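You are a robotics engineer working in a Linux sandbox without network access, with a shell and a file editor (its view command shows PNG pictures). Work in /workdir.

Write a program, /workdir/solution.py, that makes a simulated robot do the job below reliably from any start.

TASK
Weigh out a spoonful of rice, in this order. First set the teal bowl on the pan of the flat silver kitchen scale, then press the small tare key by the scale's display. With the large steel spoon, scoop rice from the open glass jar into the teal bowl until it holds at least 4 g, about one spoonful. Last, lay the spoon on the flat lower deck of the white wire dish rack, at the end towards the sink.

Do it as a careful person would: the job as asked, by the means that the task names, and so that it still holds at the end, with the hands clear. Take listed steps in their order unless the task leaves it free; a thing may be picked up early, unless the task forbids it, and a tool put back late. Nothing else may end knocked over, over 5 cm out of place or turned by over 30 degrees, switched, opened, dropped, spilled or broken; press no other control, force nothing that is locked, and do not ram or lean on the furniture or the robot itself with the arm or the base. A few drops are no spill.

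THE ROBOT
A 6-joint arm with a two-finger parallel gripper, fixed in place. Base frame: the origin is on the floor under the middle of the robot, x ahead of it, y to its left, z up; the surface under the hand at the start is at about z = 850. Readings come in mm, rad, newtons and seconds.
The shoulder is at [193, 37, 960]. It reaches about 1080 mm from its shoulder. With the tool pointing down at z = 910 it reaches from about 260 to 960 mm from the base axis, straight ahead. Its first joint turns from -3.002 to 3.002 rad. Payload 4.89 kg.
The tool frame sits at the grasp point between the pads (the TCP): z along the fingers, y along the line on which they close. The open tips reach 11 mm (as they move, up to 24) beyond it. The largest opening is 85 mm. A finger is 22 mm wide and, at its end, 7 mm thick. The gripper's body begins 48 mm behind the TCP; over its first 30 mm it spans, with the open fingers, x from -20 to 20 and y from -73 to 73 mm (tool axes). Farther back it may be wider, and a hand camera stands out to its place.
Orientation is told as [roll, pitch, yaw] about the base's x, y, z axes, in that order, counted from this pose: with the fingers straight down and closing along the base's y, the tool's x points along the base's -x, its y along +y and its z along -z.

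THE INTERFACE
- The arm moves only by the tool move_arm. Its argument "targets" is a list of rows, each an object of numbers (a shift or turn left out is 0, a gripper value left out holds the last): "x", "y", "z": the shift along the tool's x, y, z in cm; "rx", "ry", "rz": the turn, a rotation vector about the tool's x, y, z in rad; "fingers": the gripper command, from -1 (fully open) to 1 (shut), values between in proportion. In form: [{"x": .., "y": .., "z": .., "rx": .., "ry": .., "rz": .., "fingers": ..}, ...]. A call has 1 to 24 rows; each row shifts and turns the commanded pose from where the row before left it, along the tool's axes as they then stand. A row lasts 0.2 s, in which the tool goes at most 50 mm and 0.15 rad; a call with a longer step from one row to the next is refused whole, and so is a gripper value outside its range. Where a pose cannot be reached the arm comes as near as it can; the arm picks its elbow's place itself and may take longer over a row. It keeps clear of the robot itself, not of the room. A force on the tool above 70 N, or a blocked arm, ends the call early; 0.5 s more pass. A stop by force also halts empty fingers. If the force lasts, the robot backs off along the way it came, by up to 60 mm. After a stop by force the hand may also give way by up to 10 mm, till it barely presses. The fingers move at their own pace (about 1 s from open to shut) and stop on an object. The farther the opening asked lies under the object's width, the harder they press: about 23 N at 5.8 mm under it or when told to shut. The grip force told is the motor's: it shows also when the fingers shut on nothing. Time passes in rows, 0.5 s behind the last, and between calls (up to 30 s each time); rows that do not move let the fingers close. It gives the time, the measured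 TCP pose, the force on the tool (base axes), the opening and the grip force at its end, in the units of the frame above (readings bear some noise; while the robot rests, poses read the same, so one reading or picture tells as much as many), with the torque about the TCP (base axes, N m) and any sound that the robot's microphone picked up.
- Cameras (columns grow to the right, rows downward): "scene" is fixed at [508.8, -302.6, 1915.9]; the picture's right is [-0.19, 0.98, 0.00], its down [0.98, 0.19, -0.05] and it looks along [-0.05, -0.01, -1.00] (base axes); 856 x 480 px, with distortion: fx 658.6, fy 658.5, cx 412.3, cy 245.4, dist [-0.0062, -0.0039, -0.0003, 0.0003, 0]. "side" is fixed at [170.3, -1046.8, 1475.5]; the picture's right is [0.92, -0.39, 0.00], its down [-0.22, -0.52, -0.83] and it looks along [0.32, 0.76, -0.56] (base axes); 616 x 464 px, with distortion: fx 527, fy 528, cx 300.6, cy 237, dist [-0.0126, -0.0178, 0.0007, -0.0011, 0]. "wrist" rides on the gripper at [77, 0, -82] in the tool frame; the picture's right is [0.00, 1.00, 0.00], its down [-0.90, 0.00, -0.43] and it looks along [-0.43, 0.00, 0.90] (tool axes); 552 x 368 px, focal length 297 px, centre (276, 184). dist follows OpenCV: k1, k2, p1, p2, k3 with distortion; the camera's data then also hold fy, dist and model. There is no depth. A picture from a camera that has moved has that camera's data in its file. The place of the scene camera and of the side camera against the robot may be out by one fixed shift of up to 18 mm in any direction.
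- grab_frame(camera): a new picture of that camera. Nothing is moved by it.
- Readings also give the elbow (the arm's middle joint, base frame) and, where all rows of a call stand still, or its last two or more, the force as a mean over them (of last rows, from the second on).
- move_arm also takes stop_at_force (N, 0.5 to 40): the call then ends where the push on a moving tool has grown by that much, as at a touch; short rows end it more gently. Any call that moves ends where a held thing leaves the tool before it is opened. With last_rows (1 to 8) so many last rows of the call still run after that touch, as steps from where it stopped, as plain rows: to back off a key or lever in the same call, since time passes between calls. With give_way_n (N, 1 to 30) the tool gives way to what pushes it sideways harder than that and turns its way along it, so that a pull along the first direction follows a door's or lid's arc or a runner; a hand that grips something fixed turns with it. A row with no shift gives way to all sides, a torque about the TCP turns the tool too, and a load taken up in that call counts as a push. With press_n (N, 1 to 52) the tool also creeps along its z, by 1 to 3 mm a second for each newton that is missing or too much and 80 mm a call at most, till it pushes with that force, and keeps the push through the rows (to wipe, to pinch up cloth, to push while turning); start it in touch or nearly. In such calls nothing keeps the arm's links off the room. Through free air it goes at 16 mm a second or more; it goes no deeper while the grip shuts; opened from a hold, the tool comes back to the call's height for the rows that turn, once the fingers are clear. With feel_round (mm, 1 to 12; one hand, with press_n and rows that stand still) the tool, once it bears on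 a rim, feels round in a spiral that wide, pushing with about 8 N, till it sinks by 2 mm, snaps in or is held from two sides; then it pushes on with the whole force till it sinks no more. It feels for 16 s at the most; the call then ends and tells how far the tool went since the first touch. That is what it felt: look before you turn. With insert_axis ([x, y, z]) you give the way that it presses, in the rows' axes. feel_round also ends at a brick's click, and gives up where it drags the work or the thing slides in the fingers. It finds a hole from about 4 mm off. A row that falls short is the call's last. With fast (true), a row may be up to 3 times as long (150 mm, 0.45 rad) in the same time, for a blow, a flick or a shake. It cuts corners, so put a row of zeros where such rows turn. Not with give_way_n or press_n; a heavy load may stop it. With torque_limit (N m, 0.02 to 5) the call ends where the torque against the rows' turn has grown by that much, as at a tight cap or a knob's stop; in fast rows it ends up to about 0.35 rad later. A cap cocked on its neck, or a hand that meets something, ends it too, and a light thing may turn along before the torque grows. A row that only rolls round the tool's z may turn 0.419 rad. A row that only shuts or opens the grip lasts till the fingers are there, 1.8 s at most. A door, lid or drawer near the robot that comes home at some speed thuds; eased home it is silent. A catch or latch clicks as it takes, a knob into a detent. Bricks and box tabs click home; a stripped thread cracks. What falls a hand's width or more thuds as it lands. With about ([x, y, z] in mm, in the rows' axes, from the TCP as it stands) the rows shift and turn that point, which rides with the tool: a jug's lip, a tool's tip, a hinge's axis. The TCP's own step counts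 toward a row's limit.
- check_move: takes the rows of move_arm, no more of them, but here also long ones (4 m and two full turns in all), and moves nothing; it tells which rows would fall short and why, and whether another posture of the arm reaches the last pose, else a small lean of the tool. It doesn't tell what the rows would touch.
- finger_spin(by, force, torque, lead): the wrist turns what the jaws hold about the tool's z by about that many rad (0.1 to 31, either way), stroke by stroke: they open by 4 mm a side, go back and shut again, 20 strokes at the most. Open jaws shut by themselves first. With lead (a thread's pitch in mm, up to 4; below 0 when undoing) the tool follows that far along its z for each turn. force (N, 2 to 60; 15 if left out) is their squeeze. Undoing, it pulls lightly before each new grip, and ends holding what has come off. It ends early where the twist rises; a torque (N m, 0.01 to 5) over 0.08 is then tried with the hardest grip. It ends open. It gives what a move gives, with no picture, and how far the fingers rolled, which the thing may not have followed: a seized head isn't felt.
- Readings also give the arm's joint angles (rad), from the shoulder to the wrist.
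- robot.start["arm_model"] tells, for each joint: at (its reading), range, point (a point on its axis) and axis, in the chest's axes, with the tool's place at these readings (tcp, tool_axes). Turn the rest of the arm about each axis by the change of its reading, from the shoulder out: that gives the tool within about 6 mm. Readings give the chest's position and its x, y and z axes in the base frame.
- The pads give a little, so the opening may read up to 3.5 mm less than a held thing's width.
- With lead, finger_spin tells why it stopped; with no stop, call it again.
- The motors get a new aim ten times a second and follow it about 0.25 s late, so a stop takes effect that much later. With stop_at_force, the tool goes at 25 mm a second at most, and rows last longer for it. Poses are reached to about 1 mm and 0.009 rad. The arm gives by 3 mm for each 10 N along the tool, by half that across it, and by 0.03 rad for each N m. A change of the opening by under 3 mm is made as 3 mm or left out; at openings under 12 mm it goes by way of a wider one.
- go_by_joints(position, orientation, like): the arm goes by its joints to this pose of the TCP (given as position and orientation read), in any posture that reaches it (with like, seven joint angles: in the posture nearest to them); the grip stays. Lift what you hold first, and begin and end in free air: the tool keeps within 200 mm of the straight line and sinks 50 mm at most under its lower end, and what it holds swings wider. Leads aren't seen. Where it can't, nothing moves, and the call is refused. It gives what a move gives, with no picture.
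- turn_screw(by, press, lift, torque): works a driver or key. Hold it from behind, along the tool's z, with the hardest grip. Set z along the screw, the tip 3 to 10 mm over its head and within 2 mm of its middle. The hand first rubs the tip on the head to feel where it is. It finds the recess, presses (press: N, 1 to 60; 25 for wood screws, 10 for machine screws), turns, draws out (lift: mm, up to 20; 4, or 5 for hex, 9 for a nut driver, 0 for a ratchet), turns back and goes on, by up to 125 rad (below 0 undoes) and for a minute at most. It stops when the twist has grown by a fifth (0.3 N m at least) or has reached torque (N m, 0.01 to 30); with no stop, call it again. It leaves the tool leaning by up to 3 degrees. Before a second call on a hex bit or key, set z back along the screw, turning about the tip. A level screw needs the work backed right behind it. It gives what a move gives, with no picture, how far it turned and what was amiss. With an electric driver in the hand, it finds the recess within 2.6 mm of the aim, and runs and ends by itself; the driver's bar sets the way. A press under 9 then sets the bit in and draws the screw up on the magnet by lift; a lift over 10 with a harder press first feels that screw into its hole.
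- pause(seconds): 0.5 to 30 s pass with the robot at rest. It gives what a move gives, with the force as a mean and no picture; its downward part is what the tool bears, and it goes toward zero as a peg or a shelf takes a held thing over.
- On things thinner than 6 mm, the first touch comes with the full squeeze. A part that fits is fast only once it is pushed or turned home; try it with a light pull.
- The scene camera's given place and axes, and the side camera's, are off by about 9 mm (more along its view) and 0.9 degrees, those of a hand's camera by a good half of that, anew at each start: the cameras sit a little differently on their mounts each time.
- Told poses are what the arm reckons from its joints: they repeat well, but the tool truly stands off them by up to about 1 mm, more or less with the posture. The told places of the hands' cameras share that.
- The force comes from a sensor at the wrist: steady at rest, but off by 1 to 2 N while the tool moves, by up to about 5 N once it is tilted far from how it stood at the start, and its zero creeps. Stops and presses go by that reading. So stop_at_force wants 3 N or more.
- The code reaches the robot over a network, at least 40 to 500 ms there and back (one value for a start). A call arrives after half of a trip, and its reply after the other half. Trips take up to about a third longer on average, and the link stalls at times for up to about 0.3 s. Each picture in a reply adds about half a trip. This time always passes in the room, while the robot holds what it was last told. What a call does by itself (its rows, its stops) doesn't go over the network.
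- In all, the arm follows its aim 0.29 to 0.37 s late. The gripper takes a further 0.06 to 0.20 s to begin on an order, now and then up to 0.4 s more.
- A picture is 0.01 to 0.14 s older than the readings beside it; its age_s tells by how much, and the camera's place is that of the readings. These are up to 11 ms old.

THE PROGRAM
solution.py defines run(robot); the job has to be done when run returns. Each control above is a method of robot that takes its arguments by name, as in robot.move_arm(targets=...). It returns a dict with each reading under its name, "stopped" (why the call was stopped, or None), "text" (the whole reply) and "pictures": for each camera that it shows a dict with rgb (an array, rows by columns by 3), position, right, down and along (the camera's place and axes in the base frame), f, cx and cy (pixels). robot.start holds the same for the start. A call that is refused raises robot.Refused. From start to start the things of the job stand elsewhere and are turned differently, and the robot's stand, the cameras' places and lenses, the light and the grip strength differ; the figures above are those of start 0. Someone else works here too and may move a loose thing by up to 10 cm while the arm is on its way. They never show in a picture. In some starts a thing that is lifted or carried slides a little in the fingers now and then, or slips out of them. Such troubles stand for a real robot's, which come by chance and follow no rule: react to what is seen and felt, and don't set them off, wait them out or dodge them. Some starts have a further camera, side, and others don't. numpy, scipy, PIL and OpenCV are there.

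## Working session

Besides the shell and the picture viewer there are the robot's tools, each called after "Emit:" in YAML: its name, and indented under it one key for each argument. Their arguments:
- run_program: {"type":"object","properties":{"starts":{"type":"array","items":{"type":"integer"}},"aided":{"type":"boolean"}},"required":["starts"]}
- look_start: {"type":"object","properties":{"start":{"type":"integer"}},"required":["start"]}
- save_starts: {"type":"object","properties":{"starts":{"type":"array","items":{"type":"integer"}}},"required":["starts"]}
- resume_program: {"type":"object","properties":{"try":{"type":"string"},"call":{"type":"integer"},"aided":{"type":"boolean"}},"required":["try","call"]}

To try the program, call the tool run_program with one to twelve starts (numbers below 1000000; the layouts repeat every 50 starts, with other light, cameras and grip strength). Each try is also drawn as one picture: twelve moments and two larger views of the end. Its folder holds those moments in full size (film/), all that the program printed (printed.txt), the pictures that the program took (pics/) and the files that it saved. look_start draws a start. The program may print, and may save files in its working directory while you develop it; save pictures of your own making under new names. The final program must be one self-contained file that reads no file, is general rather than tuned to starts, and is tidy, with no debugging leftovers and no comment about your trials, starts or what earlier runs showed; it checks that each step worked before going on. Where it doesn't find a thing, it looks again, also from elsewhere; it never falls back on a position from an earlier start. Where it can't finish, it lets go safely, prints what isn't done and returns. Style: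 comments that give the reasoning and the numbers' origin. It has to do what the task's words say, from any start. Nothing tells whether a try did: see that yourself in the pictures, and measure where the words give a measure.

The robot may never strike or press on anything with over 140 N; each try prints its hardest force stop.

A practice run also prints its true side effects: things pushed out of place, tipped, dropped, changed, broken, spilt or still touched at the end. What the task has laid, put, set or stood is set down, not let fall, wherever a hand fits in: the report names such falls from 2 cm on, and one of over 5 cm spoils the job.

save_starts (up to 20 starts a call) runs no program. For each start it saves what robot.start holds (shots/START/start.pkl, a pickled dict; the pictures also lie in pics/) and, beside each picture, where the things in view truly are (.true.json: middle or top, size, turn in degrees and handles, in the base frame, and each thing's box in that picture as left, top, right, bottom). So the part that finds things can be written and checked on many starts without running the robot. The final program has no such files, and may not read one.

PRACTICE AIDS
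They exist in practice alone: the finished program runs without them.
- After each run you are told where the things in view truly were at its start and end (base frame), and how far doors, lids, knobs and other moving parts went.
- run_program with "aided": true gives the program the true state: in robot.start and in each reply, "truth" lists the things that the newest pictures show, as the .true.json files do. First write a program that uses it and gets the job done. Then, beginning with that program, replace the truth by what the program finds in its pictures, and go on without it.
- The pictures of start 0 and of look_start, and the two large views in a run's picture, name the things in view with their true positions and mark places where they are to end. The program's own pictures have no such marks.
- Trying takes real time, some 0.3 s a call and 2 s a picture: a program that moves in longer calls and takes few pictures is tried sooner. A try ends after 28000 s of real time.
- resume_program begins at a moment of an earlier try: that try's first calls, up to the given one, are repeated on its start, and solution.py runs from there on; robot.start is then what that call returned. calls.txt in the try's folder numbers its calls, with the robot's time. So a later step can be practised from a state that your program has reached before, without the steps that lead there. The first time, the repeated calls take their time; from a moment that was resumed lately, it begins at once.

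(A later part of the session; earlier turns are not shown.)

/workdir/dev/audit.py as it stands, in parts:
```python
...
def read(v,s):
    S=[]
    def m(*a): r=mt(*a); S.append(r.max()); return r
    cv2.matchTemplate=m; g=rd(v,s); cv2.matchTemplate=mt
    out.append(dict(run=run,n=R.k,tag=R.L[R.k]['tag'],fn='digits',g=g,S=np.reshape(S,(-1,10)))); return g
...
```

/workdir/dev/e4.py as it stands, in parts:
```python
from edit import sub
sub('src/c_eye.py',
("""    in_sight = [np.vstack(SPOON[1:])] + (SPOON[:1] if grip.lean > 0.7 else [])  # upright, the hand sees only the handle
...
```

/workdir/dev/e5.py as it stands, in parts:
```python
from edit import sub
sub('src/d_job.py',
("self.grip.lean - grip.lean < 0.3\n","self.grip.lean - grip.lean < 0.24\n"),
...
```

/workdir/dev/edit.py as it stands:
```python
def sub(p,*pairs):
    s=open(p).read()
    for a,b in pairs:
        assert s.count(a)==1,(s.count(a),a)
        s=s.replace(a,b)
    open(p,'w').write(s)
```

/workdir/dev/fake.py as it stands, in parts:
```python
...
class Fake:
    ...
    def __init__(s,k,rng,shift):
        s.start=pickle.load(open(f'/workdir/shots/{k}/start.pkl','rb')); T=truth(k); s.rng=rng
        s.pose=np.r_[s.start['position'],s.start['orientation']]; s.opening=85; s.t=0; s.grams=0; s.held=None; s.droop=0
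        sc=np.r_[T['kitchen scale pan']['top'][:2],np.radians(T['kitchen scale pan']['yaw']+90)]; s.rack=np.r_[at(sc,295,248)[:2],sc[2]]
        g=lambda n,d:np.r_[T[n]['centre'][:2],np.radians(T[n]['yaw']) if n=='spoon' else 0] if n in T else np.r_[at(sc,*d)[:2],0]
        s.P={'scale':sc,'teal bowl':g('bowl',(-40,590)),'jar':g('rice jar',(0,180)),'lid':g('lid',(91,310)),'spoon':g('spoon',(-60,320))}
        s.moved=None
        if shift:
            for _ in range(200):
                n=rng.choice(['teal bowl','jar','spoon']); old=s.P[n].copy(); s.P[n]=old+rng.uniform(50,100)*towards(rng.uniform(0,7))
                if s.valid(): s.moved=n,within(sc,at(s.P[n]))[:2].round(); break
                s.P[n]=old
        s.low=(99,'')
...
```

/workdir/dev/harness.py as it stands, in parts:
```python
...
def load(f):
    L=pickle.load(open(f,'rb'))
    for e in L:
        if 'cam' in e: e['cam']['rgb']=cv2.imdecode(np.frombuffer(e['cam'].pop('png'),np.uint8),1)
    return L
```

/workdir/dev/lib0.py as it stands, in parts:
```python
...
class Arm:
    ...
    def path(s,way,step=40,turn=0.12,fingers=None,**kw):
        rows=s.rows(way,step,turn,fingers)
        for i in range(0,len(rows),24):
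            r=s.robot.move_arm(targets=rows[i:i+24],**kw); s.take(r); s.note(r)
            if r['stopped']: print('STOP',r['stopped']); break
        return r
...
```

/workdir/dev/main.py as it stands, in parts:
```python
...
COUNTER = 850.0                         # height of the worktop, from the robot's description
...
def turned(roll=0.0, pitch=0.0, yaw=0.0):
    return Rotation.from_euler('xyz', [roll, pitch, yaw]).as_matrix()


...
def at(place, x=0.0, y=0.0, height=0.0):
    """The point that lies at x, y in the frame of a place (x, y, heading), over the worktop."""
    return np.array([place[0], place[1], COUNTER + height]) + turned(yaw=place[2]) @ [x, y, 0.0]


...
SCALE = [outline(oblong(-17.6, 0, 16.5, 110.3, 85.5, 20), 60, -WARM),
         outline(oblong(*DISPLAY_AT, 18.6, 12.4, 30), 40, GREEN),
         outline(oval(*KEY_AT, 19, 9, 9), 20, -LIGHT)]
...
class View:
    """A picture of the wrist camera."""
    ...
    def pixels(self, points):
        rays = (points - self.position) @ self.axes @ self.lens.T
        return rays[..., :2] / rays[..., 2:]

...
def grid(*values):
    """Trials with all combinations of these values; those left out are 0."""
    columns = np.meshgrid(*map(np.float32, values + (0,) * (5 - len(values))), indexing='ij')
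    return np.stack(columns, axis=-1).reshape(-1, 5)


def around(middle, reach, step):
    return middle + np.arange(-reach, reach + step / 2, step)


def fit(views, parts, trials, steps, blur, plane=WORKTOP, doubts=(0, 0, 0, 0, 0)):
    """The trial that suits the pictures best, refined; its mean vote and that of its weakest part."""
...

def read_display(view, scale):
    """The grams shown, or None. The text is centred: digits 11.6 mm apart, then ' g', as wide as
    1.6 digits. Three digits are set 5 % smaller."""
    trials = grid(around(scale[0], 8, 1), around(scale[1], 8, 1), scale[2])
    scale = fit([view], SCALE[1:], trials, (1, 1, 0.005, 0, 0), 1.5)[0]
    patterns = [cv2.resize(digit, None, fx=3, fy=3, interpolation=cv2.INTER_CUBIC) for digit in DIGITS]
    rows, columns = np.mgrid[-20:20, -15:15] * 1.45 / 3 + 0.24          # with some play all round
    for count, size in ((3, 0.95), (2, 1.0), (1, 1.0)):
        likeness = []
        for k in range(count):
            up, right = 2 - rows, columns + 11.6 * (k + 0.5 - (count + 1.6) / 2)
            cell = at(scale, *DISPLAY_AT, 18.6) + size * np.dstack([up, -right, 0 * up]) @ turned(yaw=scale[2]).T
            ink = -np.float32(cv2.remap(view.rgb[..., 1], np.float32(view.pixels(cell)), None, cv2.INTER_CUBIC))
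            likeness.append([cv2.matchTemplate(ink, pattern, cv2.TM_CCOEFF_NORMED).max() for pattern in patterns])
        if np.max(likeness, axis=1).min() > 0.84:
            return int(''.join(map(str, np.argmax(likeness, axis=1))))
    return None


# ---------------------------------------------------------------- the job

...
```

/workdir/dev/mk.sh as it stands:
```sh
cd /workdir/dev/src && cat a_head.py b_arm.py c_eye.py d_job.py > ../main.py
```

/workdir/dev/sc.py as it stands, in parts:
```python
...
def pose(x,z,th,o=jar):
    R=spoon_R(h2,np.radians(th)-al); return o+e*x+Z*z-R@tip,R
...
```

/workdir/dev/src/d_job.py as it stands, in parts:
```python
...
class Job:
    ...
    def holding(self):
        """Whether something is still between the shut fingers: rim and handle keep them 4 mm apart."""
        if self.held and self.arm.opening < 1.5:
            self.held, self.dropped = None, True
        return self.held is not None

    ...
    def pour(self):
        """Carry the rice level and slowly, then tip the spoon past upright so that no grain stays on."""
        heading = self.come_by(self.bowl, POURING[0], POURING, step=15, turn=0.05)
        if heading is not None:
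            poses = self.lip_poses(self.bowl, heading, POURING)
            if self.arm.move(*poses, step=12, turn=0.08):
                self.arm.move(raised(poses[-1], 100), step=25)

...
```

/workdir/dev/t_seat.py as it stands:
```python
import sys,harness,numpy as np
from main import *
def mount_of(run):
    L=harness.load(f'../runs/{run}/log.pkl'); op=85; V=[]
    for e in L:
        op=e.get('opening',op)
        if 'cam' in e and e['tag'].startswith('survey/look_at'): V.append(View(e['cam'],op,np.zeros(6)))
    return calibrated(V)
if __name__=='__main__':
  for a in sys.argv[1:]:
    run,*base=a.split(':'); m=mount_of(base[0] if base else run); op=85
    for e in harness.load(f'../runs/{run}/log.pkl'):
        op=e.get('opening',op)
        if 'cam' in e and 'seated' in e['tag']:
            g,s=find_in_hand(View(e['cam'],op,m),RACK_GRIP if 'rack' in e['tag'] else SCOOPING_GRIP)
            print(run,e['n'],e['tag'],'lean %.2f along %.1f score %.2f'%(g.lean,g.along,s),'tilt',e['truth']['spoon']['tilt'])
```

View /workdir/dev/m1.png

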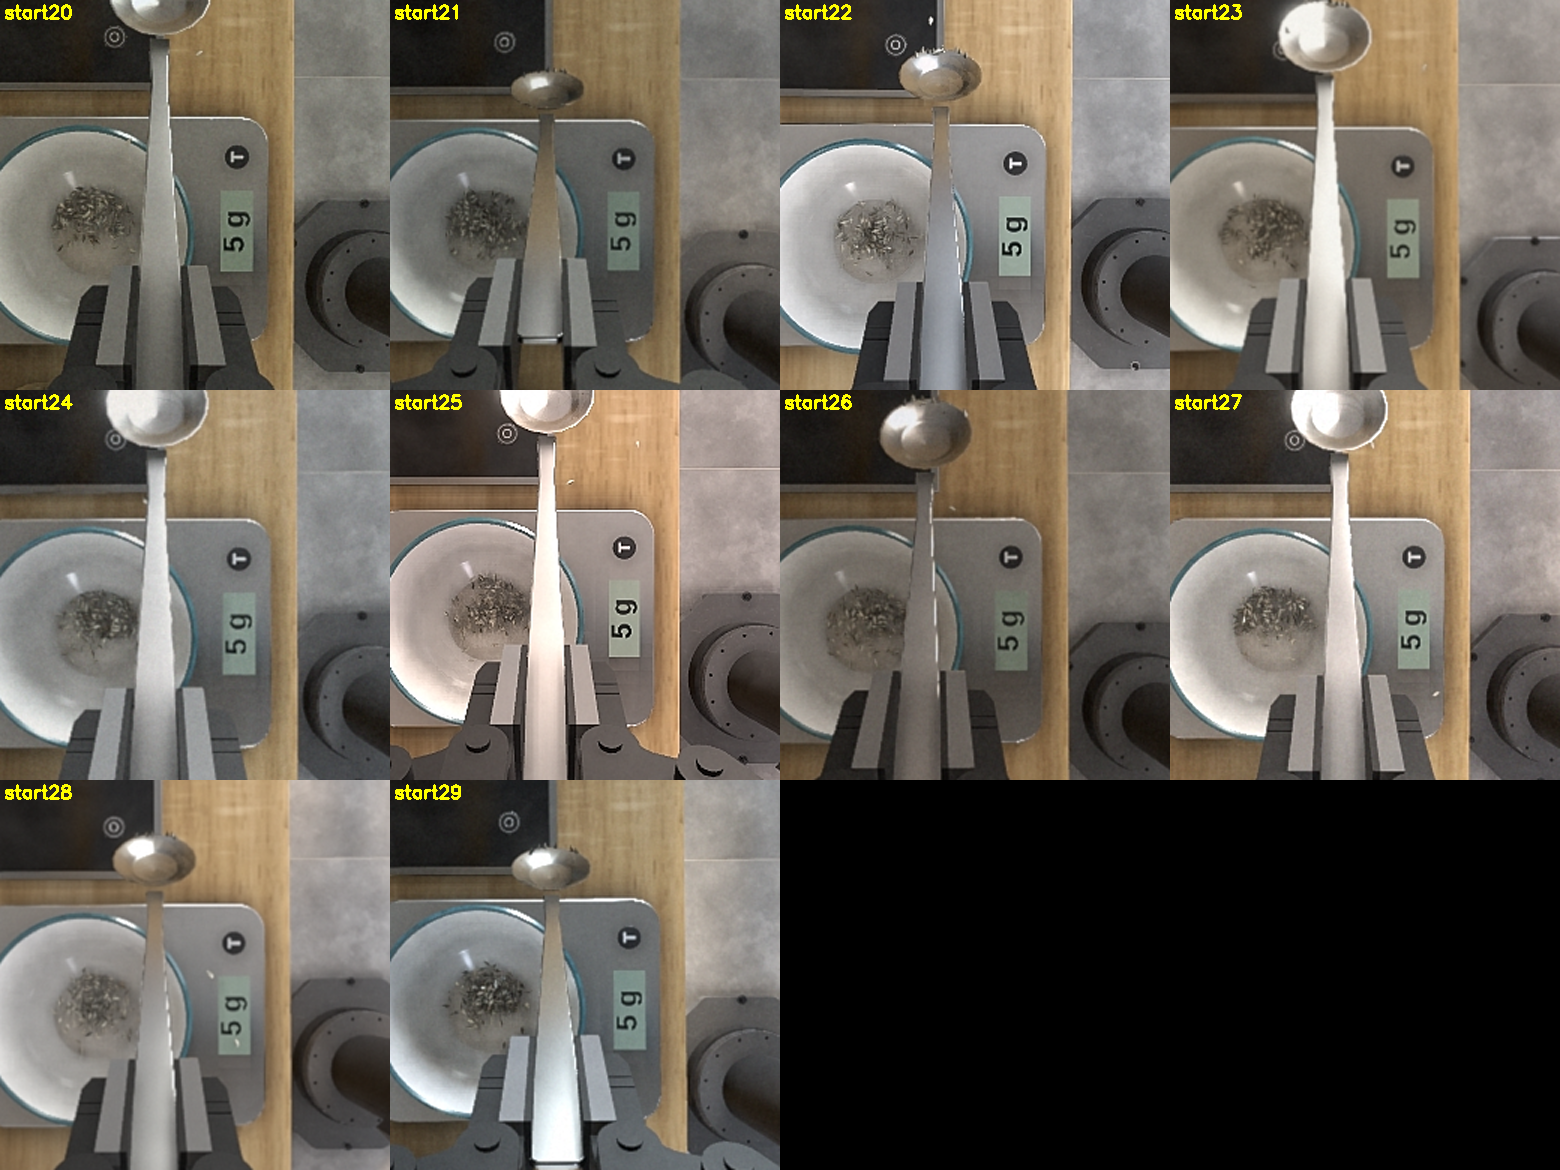

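```bash
cd /workdir/dev; cat > t_grain.py <<'E'
import sys,glob,harness,numpy as np,cv2,re,collections,main
from main import *
from t_seat import mount_of
src=open('main.py').read(); body=src[src.index('def read_display'):src.index('# ---------------------------------------------------------------- the job')]
body=body.replace("def read_display(view, scale):","def rd(view, scale):\n    out=[]").replace("        if np.max(likeness, axis=1).min() > 0.84:\n            return int(''.join(map(str, np.argmax(likeness, axis=1))))\n    return None","        out.append((np.max(likeness,axis=1).min(),int(''.join(map(str,np.argmax(likeness,axis=1)))),np.sort(likeness[0])[-2]))\n    return out")
body=re.sub(r"    trials = .*\n    scale = fit.*\n","",body); exec(body)
R=np.random.default_rng(0); res=[]
for d in sorted(glob.glob('../runs/036_*')):
    run=d[8:]; m=mount_of(run); op=85; L=harness.load(d+'/log.pkl'); T=L[-1]['truth']['kitchen scale pan']
    sc=np.r_[T['top'][:2],np.radians(T['yaw']+90)]
    for e in L:
        op=e.get('opening',op)
        if 'cam' in e and e['tag'].startswith('fill_bowl/read_scale'):
            v=View(e['cam'],op,m); s=fit([v],SCALE[1:],grid(around(sc[0],8,1),around(sc[1],8,1),sc[2]),(1,1,.005,0,0),1.5)[0]
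            o=rd(v,s); true=o[2][1]; rgb=v.rgb.copy()
            p=v.pixels(at(s,-112,25,18.6)).round().astype(int); col=np.minimum(255,rgb[p[1],p[0],1]*np.array([1.25,1.2,1.1]))
            for k in range(25):
                c=np.array([-102+R.uniform(-8,8),9.3+R.uniform(-6,6)]); a=R.uniform(0,np.pi)
                pts=[at(s,*(c+turned(yaw=a)[:2,:2]@[3.4*np.cos(t),1.2*np.sin(t)]),19.5) for t in np.linspace(0,6.28,16)]
                M=np.zeros((368*6,552*6),np.uint8); cv2.fillConvexPoly(M,np.int32((v.pixels(np.array(pts))+.5)*6),255)
                al=cv2.GaussianBlur(cv2.resize(M,(552,368),interpolation=cv2.INTER_AREA)/255.,(0,0),.6)[...,None]
                v.rgb=np.uint8(rgb*(1-al)+col*al); g=rd(v,s); res.append((true,g[2][1],g[2][0],g[0][0],g[1][0],o[2][0],g[2][2]))
r=np.array(res); print(len(r),'clean min',r[:,5].min().round(2),'grain pct',np.percentile(r[:,2],[0,1,5,25]).round(2),'below .84',(r[:,2]<.84).mean().round(3),'misread',collections.Counter((int(a),int(b)) for a,b in r[r[:,0]!=r[:,1],:2]),'false 3/2',r[:,3].max().round(2),r[:,4].max().round(2))
E
python3 t_grain.py
```

```text
1275 clean min 0.87 grain pct [0.73 0.78 0.81 0.85] below .84 0.177 misread Counter({(0, 9): 1}) false 3/2 0.39 0.51
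```

```bash
cd /workdir/dev; cp main.py main_037.py; cat > /tmp/e.py <<'E'
import sys; sys.path.insert(0,'/workdir/dev')
from edit import sub
sub('src/c_eye.py',
('''    1.6 digits. Three digits are set 5 % smaller."""''',
 '''    1.6 digits. Three digits are set 5 % smaller. A digit matches by about 0.9, or 0.8 with a stray
    grain on it; with a wrong count of digits the match is 0.5."""'''),
(".min() > 0.84:",".min() > 0.77:"))
sub('src/d_job.py',
('''        if self.held and self.arm.opening < 1.5:
''','''        if self.held and self.arm.opening < 1.5:
            print('The %s slipped out with the hand %d mm high.' % (self.held.name, self.arm.pose[2] - COUNTER))
'''),
("so that no grain stays on.","so that the grains slide off."))
E
python3 /tmp/e.py && sh mk.sh && awk 'length>120{print FILENAME": "FNR": "length}' main.py; python3 fake.py "[0]" "range(2)" | tail -4 | cut -c1-200; cp main.py ../solution.py
```

```text
0 0 None Done. 545 (-3, 'trial/run/tare/touch') {'miss scale': 1, 'miss spoon': 1, 'miss jar': 1, 'take': 7, 'fd': 5}
1 0 None Done. 379 (-3, 'trial/run/tare/touch') {'miss scale': 1, 'miss spoon': 1, 'take': 4}
```

Emit:
run_program:
  starts: [30,31,32,33,34,35,36,37,38,39]

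```text
start 30: the program ran to its end; ended at 312 s after 158 calls; force stops 0; side effects: spoon was dropped, not set down; spoon was let fall 5 cm into its place; picture: runs/038_start30/film.png
truly, at the start (base frame, mm): bowl middle [592.0, -88.0, 880.0], turned 85.0 degrees; kitchen scale pan top [212.0, -571.0, 868.0], turned -135.0 degrees; kitchen scale tare button middle [99.0, -536.0, 869.0], slid to -0.0 (shut 0.0, open 2.0); spoon middle [396.0, -246.0, 853.0], turned -135.0 degrees; rice jar middle [360.0, -437.0, 924.0], turned 58.0 degrees; dish rack top [596.0, -603.0, 901.0], turned -135.0 degrees; kitchen scale middle [199.0, -558.0, 859.0], turned -135.0 degrees; hob power key middle [99.0, -667.0, 856.0], slid to -0.0 (shut 0.0, open 2.0); back ring key middle [60.0, -706.0, 856.0], slid to -0.0 (shut 0.0, open 2.0); front ring key middle [21.0, -745.0, 856.0], slid to -0.0 (shut 0.0, open 2.0)
truly, at the end (base frame, mm): bowl middle [214.0, -567.0, 898.0], turned 85.0 degrees; kitchen scale pan top [212.0, -571.0, 868.0], turned -135.0 degrees; kitchen scale tare button middle [99.0, -536.0, 869.0], slid to -0.0 (shut 0.0, open 2.0); spoon middle [591.0, -612.0, 905.0], turned -107.0 degrees; rice jar middle [360.0, -437.0, 924.0], turned 58.0 degrees; dish rack top [596.0, -603.0, 901.0], turned -135.0 degrees; cutlery cup middle [686.0, -675.0, 948.0], turned -135.0 degrees; dish rack middle [547.0, -695.0, 988.0], turned -135.0 degrees; lid middle [496.0, -416.0, 858.0], turned 135.0 degrees; drip tray middle [547.0, -695.0, 869.0], turned -135.0 degrees; tap spout middle [897.0, -359.0, 902.0], turned to 0.0 degrees (shut -28.0, open 28.0); washing-up liquid middle [984.0, -467.0, 963.0], turned -135.0 degrees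; kitchen tap middle [955.0, -359.0, 943.0], turned to -0.0 degrees (shut 0.0, open 28.0)
truly, parts that move: kitchen scale tare button slides from 0 (shut) to 2 (open) mm: -0 at the start, -0 to 2 on the way, -0 at the end; hob power key slides from 0 (shut) to 2 (open) mm: -0 at the start, -0 to -0 on the way, -0 at the end; back ring key slides from 0 (shut) to 2 (open) mm: -0 at the start, -0 to -0 on the way, -0 at the end; front ring key slides from 0 (shut) to 2 (open) mm: -0 at the start, -0 to -0 on the way, -0 at the end; hob minus key slides from 0 (shut) to 2 (open) mm: -0 at the start, -0 to -0 on the way, -0 at the end; tap spout turns from -28 (shut) to 28 (open) degrees: 0 at the start, 0 to 0 on the way, 0 at the end; left sink cupboard door turns from 0 (shut) to 88 (open) degrees: 0 at the start, 0 to 0 on the way, 0 at the end; kitchen tap turns from 0 (shut) to 28 (open) degrees: -0 at the start, -0 to -0 on the way, -0 at the end
The scale shows 0 g.
The scale shows 3 g.
The scale shows 4 g.
The scale shows 5 g.
Done.

start 31: the program ran to its end; ended at 390 s after 199 calls; force stops 0; side effects: none; picture: runs/038_start31/film.png
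truly, at the start (base frame, mm): bowl middle [595.0, -127.0, 880.0], turned -165.0 degrees; kitchen scale pan top [273.0, -565.0, 868.0], turned -133.0 degrees; kitchen scale tare button middle [159.0, -534.0, 869.0], slid to -0.0 (shut 0.0, open 2.0); spoon middle [442.0, -255.0, 853.0], turned -177.0 degrees; rice jar middle [351.0, -422.0, 924.0], turned 68.0 degrees; dish rack top [658.0, -583.0, 901.0], turned -133.0 degrees; hob power key middle [163.0, -665.0, 856.0], slid to -0.0 (shut 0.0, open 2.0); kitchen scale middle [260.0, -552.0, 859.0], turned -133.0 degrees; back ring key middle [126.0, -705.0, 856.0], slid to -0.0 (shut 0.0, open 2.0)
truly, at the end (base frame, mm): bowl middle [272.0, -563.0, 898.0], turned -169.0 degrees; kitchen scale pan top [273.0, -565.0, 868.0], turned -133.0 degrees; kitchen scale tare button middle [159.0, -534.0, 869.0], slid to -0.0 (shut 0.0, open 2.0); spoon middle [663.0, -580.0, 905.0], turned -106.0 degrees; rice jar middle [351.0, -422.0, 924.0], turned 68.0 degrees; dish rack top [658.0, -583.0, 901.0], turned -133.0 degrees; cutlery cup middle [750.0, -652.0, 948.0], turned -133.0 degrees; dish rack middle [612.0, -676.0, 988.0], turned -133.0 degrees; drip tray middle [612.0, -676.0, 869.0], turned -133.0 degrees; lid middle [551.0, -399.0, 858.0], turned 137.0 degrees; tap spout middle [949.0, -328.0, 902.0], turned to 0.0 degrees (shut -28.0, open 28.0); washing-up liquid middle [1040.0, -432.0, 963.0], turned -133.0 degrees; kitchen tap middle [1007.0, -326.0, 943.0], turned to -0.0 degrees (shut 0.0, open 28.0)
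truly, parts that move: kitchen scale tare button slides from 0 (shut) to 2 (open) mm: -0 at the start, -0 to 0.9 on the way, -0 at the end; hob power key slides from 0 (shut) to 2 (open) mm: -0 at the start, -0 to -0 on the way, -0 at the end; back ring key slides from 0 (shut) to 2 (open) mm: -0 at the start, -0 to -0 on the way, -0 at the end; front ring key slides from 0 (shut) to 2 (open) mm: -0 at the start, -0 to -0 on the way, -0 at the end; hob minus key slides from 0 (shut) to 2 (open) mm: -0 at the start, -0 to -0 on the way, -0 at the end; tap spout turns from -28 (shut) to 28 (open) degrees: 0 at the start, 0 to 0 on the way, 0 at the end; kitchen tap turns from 0 (shut) to 28 (open) degrees: -0 at the start, -0 to -0 on the way, -0 at the end; left sink cupboard door turns from 0 (shut) to 88 (open) degrees: 0 at the start, 0 to 0 on the way, 0 at the end
The scale shows 2 g.
The scale shows 3 g.
The scale shows 3 g.
The scale shows 4 g.
The scale shows 5 g.
Done.

start 32: the program ran to its end; ended at 405 s after 189 calls; force stops 0; side effects: none; picture: runs/038_start32/film.png
truly, at the start (base frame, mm): bowl middle [612.0, -138.0, 880.0], turned 54.0 degrees; kitchen scale pan top [183.0, -542.0, 868.0], turned -142.0 degrees; kitchen scale tare button middle [75.0, -495.0, 869.0], slid to -0.0 (shut 0.0, open 2.0); spoon middle [420.0, -249.0, 853.0], turned -95.0 degrees; rice jar middle [316.0, -459.0, 924.0], turned -32.0 degrees; dish rack top [560.0, -621.0, 901.0], turned -142.0 degrees; lid middle [483.0, -423.0, 858.0], turned 128.0 degrees; kitchen scale middle [172.0, -528.0, 859.0], turned -142.0 degrees; dish rack middle [500.0, -706.0, 988.0], turned -142.0 degrees; drip tray middle [500.0, -706.0, 869.0],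 turned -142.0 degrees
truly, at the end (base frame, mm): bowl middle [184.0, -543.0, 898.0], turned 56.0 degrees; kitchen scale pan top [183.0, -542.0, 868.0], turned -142.0 degrees; kitchen scale tare button middle [75.0, -495.0, 869.0], slid to -0.0 (shut 0.0, open 2.0); spoon middle [568.0, -618.0, 905.0], turned -113.0 degrees; rice jar middle [316.0, -459.0, 924.0], turned -32.0 degrees; dish rack top [560.0, -621.0, 901.0], turned -142.0 degrees; cutlery cup middle [641.0, -703.0, 948.0], turned -142.0 degrees; dish rack middle [500.0, -706.0, 988.0], turned -142.0 degrees; lid middle [483.0, -423.0, 858.0], turned 128.0 degrees; drip tray middle [500.0, -706.0, 869.0], turned -142.0 degrees; tap spout middle [888.0, -415.0, 902.0], turned to 0.0 degrees (shut -28.0, open 28.0); washing-up liquid middle [961.0, -532.0, 963.0], turned -142.0 degrees; kitchen tap middle [946.0, -422.0, 943.0], turned to -0.0 degrees (shut 0.0, open 28.0)
truly, parts that move: kitchen scale tare button slides from 0 (shut) to 2 (open) mm: -0 at the start, -0 to 1.5 on the way, -0 at the end; hob power key slides from 0 (shut) to 2 (open) mm: -0 at the start, -0 to -0 on the way, -0 at the end; back ring key slides from 0 (shut) to 2 (open) mm: -0 at the start, -0 to -0 on the way, -0 at the end; front ring key slides from 0 (shut) to 2 (open) mm: -0 at the start, -0 to -0 on the way, -0 at the end; hob minus key slides from 0 (shut) to 2 (open) mm: -0 at the start, -0 to -0 on the way, -0 at the end; tap spout turns from -28 (shut) to 28 (open) degrees: 0 at the start, 0 to 0 on the way, 0 at the end; left sink cupboard door turns from 0 (shut) to 88 (open) degrees: 0 at the start, 0 to 0 on the way, 0 at the end; kitchen tap turns from 0 (shut) to 28 (open) degrees: -0 at the start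, -0 to -0 on the way, -0 at the end
The scale shows 0 g.
The scale shows 0 g.
The scale shows 2 g.
The scale shows 3 g.
The scale shows 4 g.
The scale shows 5 g.
Done.

start 33: the program ran to its end; ended at 189 s after 95 calls; force stops 0; side effects: spoon on the floor; spoon was dropped, not set down; picture: runs/038_start33/film.png
truly, at the start (base frame, mm): bowl middle [626.0, -81.0, 880.0], turned 56.0 degrees; kitchen scale pan top [257.0, -581.0, 868.0], turned -132.0 degrees; kitchen scale tare button middle [143.0, -552.0, 869.0], slid to -0.0 (shut 0.0, open 2.0); spoon middle [426.0, -248.0, 853.0], turned -132.0 degrees; rice jar middle [381.0, -487.0, 924.0], turned 123.0 degrees; dish rack top [642.0, -596.0, 901.0], turned -132.0 degrees; lid middle [533.0, -413.0, 858.0], turned 138.0 degrees
truly, at the end (base frame, mm): bowl middle [257.0, -581.0, 898.0], turned 60.0 degrees; kitchen scale pan top [257.0, -581.0, 868.0], turned -132.0 degrees; kitchen scale tare button middle [143.0, -552.0, 869.0], slid to -0.0 (shut 0.0, open 2.0); spoon middle [45.0, 526.0, 3.0], turned -42.0 degrees; rice jar middle [381.0, -487.0, 924.0], turned 123.0 degrees; dish rack top [642.0, -596.0, 901.0], turned -132.0 degrees; lid middle [533.0, -413.0, 858.0], turned 138.0 degrees; kitchen scale middle [243.0, -569.0, 859.0], turned -132.0 degrees; dish rack middle [597.0, -690.0, 988.0], turned -132.0 degrees
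truly, parts that move: kitchen scale tare button slides from 0 (shut) to 2 (open) mm: -0 at the start, -0 to 1.2 on the way, -0 at the end; hob power key slides from 0 (shut) to 2 (open) mm: -0 at the start, -0 to -0 on the way, -0 at the end; back ring key slides from 0 (shut) to 2 (open) mm: -0 at the start, -0 to -0 on the way, -0 at the end; front ring key slides from 0 (shut) to 2 (open) mm: -0 at the start, -0 to -0 on the way, -0 at the end; hob minus key slides from 0 (shut) to 2 (open) mm: -0 at the start, -0 to -0 on the way, -0 at the end; tap spout turns from -28 (shut) to 28 (open) degrees: 0 at the start, 0 to 0 on the way, 0 at the end; left sink cupboard door turns from 0 (shut) to 88 (open) degrees: 0 at the start, 0 to 0 on the way, 0 at the end; kitchen tap turns from 0 (shut) to 28 (open) degrees: -0 at the start, -0 to -0 on the way, -0 at the end
The spoon slipped out with the hand 281 mm high.
Not done: scooping the rice, laying the spoon in the rack (the spoon is nowhere in sight).

start 34: the program ran to its end; ended at 371 s after 202 calls; force stops 0; side effects: none; picture: runs/038_start34/film.png
truly, at the start (base frame, mm): bowl middle [669.0, -149.0, 880.0], turned 39.0 degrees; kitchen scale pan top [307.0, -530.0, 868.0], turned -133.0 degrees; kitchen scale tare button middle [193.0, -499.0, 869.0], slid to -0.0 (shut 0.0, open 2.0); spoon middle [481.0, -199.0, 853.0], turned -133.0 degrees; rice jar middle [386.0, -363.0, 924.0], turned -166.0 degrees; dish rack top [692.0, -549.0, 901.0], turned -133.0 degrees; lid middle [585.0, -366.0, 858.0], turned 137.0 degrees; kitchen scale middle [294.0, -518.0, 859.0], turned -133.0 degrees
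truly, at the end (base frame, mm): bowl middle [311.0, -532.0, 898.0], turned 34.0 degrees; kitchen scale pan top [307.0, -530.0, 868.0], turned -133.0 degrees; kitchen scale tare button middle [193.0, -499.0, 869.0], slid to -0.0 (shut 0.0, open 2.0); spoon middle [694.0, -547.0, 905.0], turned -107.0 degrees; rice jar middle [386.0, -363.0, 924.0], turned -166.0 degrees; dish rack top [692.0, -549.0, 901.0], turned -133.0 degrees; cutlery cup middle [784.0, -619.0, 948.0], turned -133.0 degrees; dish rack middle [646.0, -643.0, 988.0], turned -133.0 degrees; lid middle [585.0, -366.0, 858.0], turned 137.0 degrees; drip tray middle [646.0, -643.0, 869.0], turned -133.0 degrees; tap spout middle [984.0, -296.0, 902.0], turned to 0.0 degrees (shut -28.0, open 28.0); washing-up liquid middle [1075.0, -401.0, 963.0], turned -133.0 degrees; kitchen tap middle [1042.0, -294.0, 943.0], turned to -0.0 degrees (shut 0.0, open 28.0)
truly, parts that move: kitchen scale tare button slides from 0 (shut) to 2 (open) mm: -0 at the start, -0 to 1.5 on the way, -0 at the end; hob power key slides from 0 (shut) to 2 (open) mm: -0 at the start, -0 to -0 on the way, -0 at the end; back ring key slides from 0 (shut) to 2 (open) mm: -0 at the start, -0 to -0 on the way, -0 at the end; front ring key slides from 0 (shut) to 2 (open) mm: -0 at the start, -0 to -0 on the way, -0 at the end; hob minus key slides from 0 (shut) to 2 (open) mm: -0 at the start, -0 to -0 on the way, -0 at the end; tap spout turns from -28 (shut) to 28 (open) degrees: 0 at the start, 0 to 0 on the way, 0 at the end; kitchen tap turns from 0 (shut) to 28 (open) degrees: -0 at the start, -0 to -0 on the way, -0 at the end; left sink cupboard door turns from 0 (shut) to 88 (open) degrees: 0 at the start, 0 to 0 on the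 way, 0 at the end
The spoon slipped out with the hand 29 mm high.
The scale shows 0 g.
The scale shows 3 g.
The scale shows 5 g.
The spoon slipped out with the hand 45 mm high.
Done.

start 35: the program ran to its end; ended at 348 s after 174 calls; force stops 0; side effects: none; picture: runs/038_start35/film.png
truly, at the start (base frame, mm): bowl middle [668.0, -180.0, 880.0], turned -1.0 degrees; kitchen scale pan top [223.0, -600.0, 868.0], turned -141.0 degrees; kitchen scale tare button middle [115.0, -554.0, 869.0], slid to -0.0 (shut 0.0, open 2.0); spoon middle [442.0, -298.0, 853.0], turned -141.0 degrees; rice jar middle [422.0, -425.0, 924.0], turned -152.0 degrees; dish rack top [602.0, -674.0, 901.0], turned -141.0 degrees
truly, at the end (base frame, mm): bowl middle [225.0, -598.0, 898.0], turned 0.0 degrees; kitchen scale pan top [223.0, -600.0, 868.0], turned -141.0 degrees; kitchen scale tare button middle [115.0, -554.0, 869.0], slid to -0.0 (shut 0.0, open 2.0); spoon middle [607.0, -671.0, 905.0], turned -115.0 degrees; rice jar middle [422.0, -425.0, 924.0], turned -152.0 degrees; dish rack top [602.0, -674.0, 901.0], turned -141.0 degrees; cutlery cup middle [683.0, -756.0, 948.0], turned -141.0 degrees; dish rack middle [543.0, -760.0, 988.0], turned -141.0 degrees; lid middle [522.0, -477.0, 858.0], turned 129.0 degrees; drip tray middle [543.0, -760.0, 869.0], turned -141.0 degrees; tap spout middle [927.0, -465.0, 902.0], turned to 0.0 degrees (shut -28.0, open 28.0); washing-up liquid middle [1002.0, -581.0, 963.0], turned -141.0 degrees; kitchen tap middle [985.0, -471.0, 943.0], turned to -0.0 degrees (shut 0.0, open 28.0)
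truly, parts that move: kitchen scale tare button slides from 0 (shut) to 2 (open) mm: -0 at the start, -0 to 1.1 on the way, -0 at the end; hob power key slides from 0 (shut) to 2 (open) mm: -0 at the start, -0 to -0 on the way, -0 at the end; back ring key slides from 0 (shut) to 2 (open) mm: -0 at the start, -0 to -0 on the way, -0 at the end; front ring key slides from 0 (shut) to 2 (open) mm: -0 at the start, -0 to -0 on the way, -0 at the end; hob minus key slides from 0 (shut) to 2 (open) mm: -0 at the start, -0 to -0 on the way, -0 at the end; tap spout turns from -28 (shut) to 28 (open) degrees: 0 at the start, 0 to 0 on the way, 0 at the end; kitchen tap turns from 0 (shut) to 28 (open) degrees: -0 at the start, -0 to -0 on the way, -0 at the end; left sink cupboard door turns from 0 (shut) to 88 (open) degrees: 0 at the start, 0 to 0 on the way, 0 at the end
The scale shows 2 g.
The scale shows 3 g.
The scale shows 4 g.
The scale shows 5 g.
Done.

start 36: the program ran to its end; ended at 562 s after 269 calls; force stops 0; side effects: none; picture: runs/038_start36/film.png
truly, at the start (base frame, mm): bowl middle [644.0, -234.0, 880.0], turned -178.0 degrees; kitchen scale pan top [212.0, -602.0, 868.0], turned -142.0 degrees; kitchen scale tare button middle [104.0, -555.0, 869.0], slid to -0.0 (shut 0.0, open 2.0); spoon middle [433.0, -301.0, 853.0], turned -142.0 degrees; rice jar middle [371.0, -486.0, 924.0], turned -121.0 degrees; dish rack top [590.0, -678.0, 901.0], turned -142.0 degrees; lid middle [512.0, -481.0, 858.0], turned 128.0 degrees
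truly, at the end (base frame, mm): bowl middle [214.0, -599.0, 898.0], turned -179.0 degrees; kitchen scale pan top [212.0, -602.0, 868.0], turned -142.0 degrees; kitchen scale tare button middle [104.0, -555.0, 869.0], slid to -0.0 (shut 0.0, open 2.0); spoon middle [595.0, -676.0, 905.0], turned -116.0 degrees; rice jar middle [371.0, -486.0, 924.0], turned -121.0 degrees; dish rack top [590.0, -678.0, 901.0], turned -142.0 degrees; cutlery cup middle [671.0, -761.0, 948.0], turned -142.0 degrees; dish rack middle [530.0, -764.0, 988.0], turned -142.0 degrees; lid middle [512.0, -481.0, 858.0], turned 128.0 degrees; drip tray middle [530.0, -764.0, 869.0], turned -142.0 degrees; tap spout middle [917.0, -471.0, 902.0], turned to 0.0 degrees (shut -28.0, open 28.0); washing-up liquid middle [991.0, -588.0, 963.0], turned -142.0 degrees; kitchen tap middle [975.0, -478.0, 943.0], turned to -0.0 degrees (shut 0.0, open 28.0)
truly, parts that move: kitchen scale tare button slides from 0 (shut) to 2 (open) mm: -0 at the start, -0 to 1.1 on the way, -0 at the end; hob power key slides from 0 (shut) to 2 (open) mm: -0 at the start, -0 to -0 on the way, -0 at the end; back ring key slides from 0 (shut) to 2 (open) mm: -0 at the start, -0 to -0 on the way, -0 at the end; front ring key slides from 0 (shut) to 2 (open) mm: -0 at the start, -0 to -0 on the way, -0 at the end; hob minus key slides from 0 (shut) to 2 (open) mm: -0 at the start, -0 to -0 on the way, -0 at the end; tap spout turns from -28 (shut) to 28 (open) degrees: 0 at the start, 0 to 0 on the way, 0 at the end; kitchen tap turns from 0 (shut) to 28 (open) degrees: -0 at the start, -0 to -0 on the way, -0 at the end; hob plus key slides from 0 (shut) to 2 (open) mm: -0 at the start, -0 to -0 on the way, -0 at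 the end
The scale shows 0 g.
The scale shows 2 g.
The scale shows 3 g.
The scale shows 3 g.
The scale shows 4 g.
The scale shows 4 g.
The scale shows 5 g.
Done.

start 37: the program ran to its end; ended at 418 s after 181 calls; force stops 0; side effects: none; picture: runs/038_start37/film.png
truly, at the start (base frame, mm): bowl middle [648.0, -9.0, 880.0], turned 152.0 degrees; kitchen scale pan top [294.0, -505.0, 868.0], turned -129.0 degrees; kitchen scale tare button middle [178.0, -482.0, 869.0], slid to -0.0 (shut 0.0, open 2.0); spoon middle [426.0, -148.0, 853.0], turned -145.0 degrees; rice jar middle [432.0, -388.0, 924.0], turned -12.0 degrees; dish rack top [679.0, -500.0, 901.0], turned -129.0 degrees; lid middle [561.0, -323.0, 858.0], turned 141.0 degrees; kitchen scale middle [280.0, -493.0, 859.0], turned -129.0 degrees; dish rack middle [639.0, -596.0, 988.0], turned -129.0 degrees
truly, at the end (base frame, mm): bowl middle [293.0, -505.0, 898.0], turned 152.0 degrees; kitchen scale pan top [294.0, -505.0, 868.0], turned -129.0 degrees; kitchen scale tare button middle [178.0, -482.0, 869.0], slid to -0.0 (shut 0.0, open 2.0); spoon middle [682.0, -496.0, 905.0], turned -104.0 degrees; rice jar middle [432.0, -388.0, 924.0], turned -12.0 degrees; dish rack top [679.0, -500.0, 901.0], turned -129.0 degrees; cutlery cup middle [775.0, -564.0, 948.0], turned -129.0 degrees; dish rack middle [639.0, -596.0, 988.0], turned -129.0 degrees; lid middle [561.0, -323.0, 858.0], turned 141.0 degrees; drip tray middle [639.0, -596.0, 869.0], turned -129.0 degrees; tap spout middle [955.0, -229.0, 902.0], turned to 0.0 degrees (shut -28.0, open 28.0); washing-up liquid middle [1052.0, -327.0, 963.0], turned -129.0 degrees; kitchen tap middle [1013.0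, -223.0, 943.0], turned to -0.0 degrees (shut 0.0, open 28.0)
truly, parts that move: kitchen scale tare button slides from 0 (shut) to 2 (open) mm: -0 at the start, -0 to 1.3 on the way, -0 at the end; hob power key slides from 0 (shut) to 2 (open) mm: -0 at the start, -0 to -0 on the way, -0 at the end; back ring key slides from 0 (shut) to 2 (open) mm: -0 at the start, -0 to -0 on the way, -0 at the end; front ring key slides from 0 (shut) to 2 (open) mm: -0 at the start, -0 to -0 on the way, -0 at the end; hob minus key slides from 0 (shut) to 2 (open) mm: -0 at the start, -0 to -0 on the way, -0 at the end; tap spout turns from -28 (shut) to 28 (open) degrees: 0 at the start, 0 to 0 on the way, 0 at the end; kitchen tap turns from 0 (shut) to 28 (open) degrees: -0 at the start, -0 to -0 on the way, -0 at the end; left sink cupboard door turns from 0 (shut) to 88 (open) degrees: 0 at the start, 0 to 0 on the way, 0 at the end
The scale shows 0 g.
The scale shows 2 g.
The scale shows 3 g.
The scale shows 3 g.
The scale shows 4 g.
The scale shows 5 g.
Done.

start 38: the program ran to its end; ended at 533 s after 251 calls; force stops 0; side effects: none; picture: runs/038_start38/film.png
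truly, at the start (base frame, mm): bowl middle [663.0, -143.0, 880.0], turned 19.0 degrees; kitchen scale pan top [263.0, -539.0, 868.0], turned -136.0 degrees; kitchen scale tare button middle [151.0, -502.0, 869.0], slid to -0.0 (shut 0.0, open 2.0); spoon middle [453.0, -217.0, 853.0], turned -136.0 degrees; rice jar middle [341.0, -359.0, 924.0], turned -95.0 degrees; dish rack top [647.0, -577.0, 901.0], turned -136.0 degrees; lid middle [550.0, -388.0, 858.0], turned 134.0 degrees; kitchen scale middle [251.0, -526.0, 859.0], turned -136.0 degrees; dish rack middle [596.0, -668.0, 988.0], turned -136.0 degrees
truly, at the end (base frame, mm): bowl middle [265.0, -537.0, 898.0], turned 21.0 degrees; kitchen scale pan top [263.0, -539.0, 868.0], turned -136.0 degrees; kitchen scale tare button middle [151.0, -502.0, 869.0], slid to -0.0 (shut 0.0, open 2.0); spoon middle [651.0, -571.0, 905.0], turned -108.0 degrees; rice jar middle [342.0, -359.0, 924.0], turned -95.0 degrees; dish rack top [647.0, -577.0, 901.0], turned -136.0 degrees; cutlery cup middle [736.0, -651.0, 948.0], turned -136.0 degrees; dish rack middle [596.0, -668.0, 988.0], turned -136.0 degrees; lid middle [550.0, -388.0, 858.0], turned 134.0 degrees; drip tray middle [596.0, -668.0, 869.0], turned -136.0 degrees; tap spout middle [952.0, -338.0, 902.0], turned to 0.0 degrees (shut -28.0, open 28.0); washing-up liquid middle [1037.0, -447.0, 963.0], turned -136.0 degrees; kitchen tap middle [1009.0, -339.0, 943.0], turned to -0.0 degrees (shut 0.0, open 28.0)
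truly, parts that move: kitchen scale tare button slides from 0 (shut) to 2 (open) mm: -0 at the start, -0 to 2 on the way, -0 at the end; hob power key slides from 0 (shut) to 2 (open) mm: -0 at the start, -0 to -0 on the way, -0 at the end; back ring key slides from 0 (shut) to 2 (open) mm: -0 at the start, -0 to -0 on the way, -0 at the end; front ring key slides from 0 (shut) to 2 (open) mm: -0 at the start, -0 to -0 on the way, -0 at the end; hob minus key slides from 0 (shut) to 2 (open) mm: -0 at the start, -0 to -0 on the way, -0 at the end; tap spout turns from -28 (shut) to 28 (open) degrees: 0 at the start, 0 to 0 on the way, 0 at the end; kitchen tap turns from 0 (shut) to 28 (open) degrees: -0 at the start, -0 to -0 on the way, -0 at the end; left sink cupboard door turns from 0 (shut) to 88 (open) degrees: 0 at the start, 0 to 0 on the way, 0 at the end
The scale shows 0 g.
The scale shows 2 g.
The scale shows 2 g.
The scale shows 3 g.
The scale shows 4 g.
The scale shows 4 g.
The scale shows 5 g.
Done.

start 39: the program ran to its end; ended at 281 s after 142 calls; force stops 0; side effects: none; picture: runs/038_start39/film.png
truly, at the start (base frame, mm): bowl middle [665.0, -180.0, 880.0], turned -163.0 degrees; kitchen scale pan top [256.0, -542.0, 868.0], turned -138.0 degrees; kitchen scale tare button middle [146.0, -501.0, 869.0], slid to -0.0 (shut 0.0, open 2.0); spoon middle [446.0, -280.0, 853.0], turned 120.0 degrees; rice jar middle [413.0, -435.0, 924.0], turned -178.0 degrees; dish rack top [638.0, -597.0, 901.0], turned -138.0 degrees; kitchen scale middle [244.0, -529.0, 859.0], turned -138.0 degrees; lid middle [549.0, -404.0, 858.0], turned 132.0 degrees
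truly, at the end (base frame, mm): bowl middle [256.0, -542.0, 898.0], turned -164.0 degrees; kitchen scale pan top [256.0, -542.0, 868.0], turned -138.0 degrees; kitchen scale tare button middle [146.0, -501.0, 869.0], slid to -0.0 (shut 0.0, open 2.0); spoon middle [644.0, -593.0, 905.0], turned -113.0 degrees; rice jar middle [413.0, -435.0, 924.0], turned -178.0 degrees; dish rack top [638.0, -597.0, 901.0], turned -138.0 degrees; cutlery cup middle [723.0, -675.0, 948.0], turned -138.0 degrees; dish rack middle [583.0, -686.0, 988.0], turned -138.0 degrees; lid middle [549.0, -404.0, 858.0], turned 132.0 degrees; drip tray middle [583.0, -686.0, 869.0], turned -138.0 degrees; tap spout middle [953.0, -372.0, 902.0], turned to 0.0 degrees (shut -28.0, open 28.0); washing-up liquid middle [1033.0, -484.0, 963.0], turned -138.0 degrees; kitchen tap middle [1010.0, -375.0, 943.0], turned to -0.0 degrees (shut 0.0, open 28.0)
truly, parts that move: kitchen scale tare button slides from 0 (shut) to 2 (open) mm: -0 at the start, -0 to 1.1 on the way, -0 at the end; hob power key slides from 0 (shut) to 2 (open) mm: -0 at the start, -0 to -0 on the way, -0 at the end; back ring key slides from 0 (shut) to 2 (open) mm: -0 at the start, -0 to -0 on the way, -0 at the end; front ring key slides from 0 (shut) to 2 (open) mm: -0 at the start, -0 to -0 on the way, -0 at the end; hob minus key slides from 0 (shut) to 2 (open) mm: -0 at the start, -0 to -0 on the way, -0 at the end; tap spout turns from -28 (shut) to 28 (open) degrees: 0 at the start, 0 to 0 on the way, 0 at the end; kitchen tap turns from 0 (shut) to 28 (open) degrees: -0 at the start, -0 to -0 on the way, -0 at the end; cutlery drawer slides from 0 (shut) to 350 (open) mm: 0 at the start, 0 to 0 on the way, 0 at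 the end
The scale shows 3 g.
The scale shows 4 g.
The scale shows 5 g.
Done.
```

```bash
cd /workdir/dev; cp main.py main_038.py; cat > up.py <<'E'
import sys,glob,json,numpy as np,cv2
tiles=[]
for a in sys.argv[2:]:
    run,sl=a.split('@'); fs=sorted(glob.glob('../runs/'+run+'/pics/*_wrist.png'))
    for f in eval('fs['+sl+']'):
        j=json.load(open(f[:-3]+'json')); im=cv2.resize(cv2.imread(f),None,fx=.75,fy=.75,interpolation=cv2.INTER_AREA)
        cv2.putText(im,run[-7:]+' '+f.split('/')[-1][:3]+' z%d'%(j['position'][2]-850),(4,18),0,0.55,(0,255,255),2); tiles.append(im)
n=int(sys.argv[1])
while len(tiles)%n: tiles.append(tiles[0]*0)
cv2.imwrite('m1.png',np.vstack([np.hstack(tiles[i:i+n]) for i in range(0,len(tiles),n)]))
E
python3 up.py 4 038_start30@-4: 038_start33@-12:-8; tail -12 ../runs/038_start30/calls.txt | tr '\n' ';'; echo; sed -n 64,82p ../runs/038_start33/calls.txt | tr '\n' ';'
```

```text
147 291.5 s move_arm;148 293.8 s move_arm;149 293.9 s grab_frame;150 298.2 s move_arm;151 298.2 s grab_frame;152 299.6 s move_arm;153 305.2 s move_arm;154 307.5 s move_arm;155 308.9 s move_arm;156 310.4 s move_arm;157 310.5 s grab_frame;158 312.4 s move_arm;
64 127.0 s grab_frame;65 129.5 s move_arm;66 132.2 s move_arm;67 132.6 s grab_frame;68 134.4 s move_arm;69 136.7 s move_arm;70 137.1 s grab_frame;71 138.9 s move_arm;72 140.8 s move_arm;73 142.4 s move_arm;74 144.6 s move_arm;75 147.3 s move_arm;76 147.6 s grab_frame;77 150.6 s move_arm;78 151.0 s grab_frame;79 156.0 s move_arm;80 156.3 s grab_frame;81 158.9 s move_arm;82 159.3 s grab_frame;
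```

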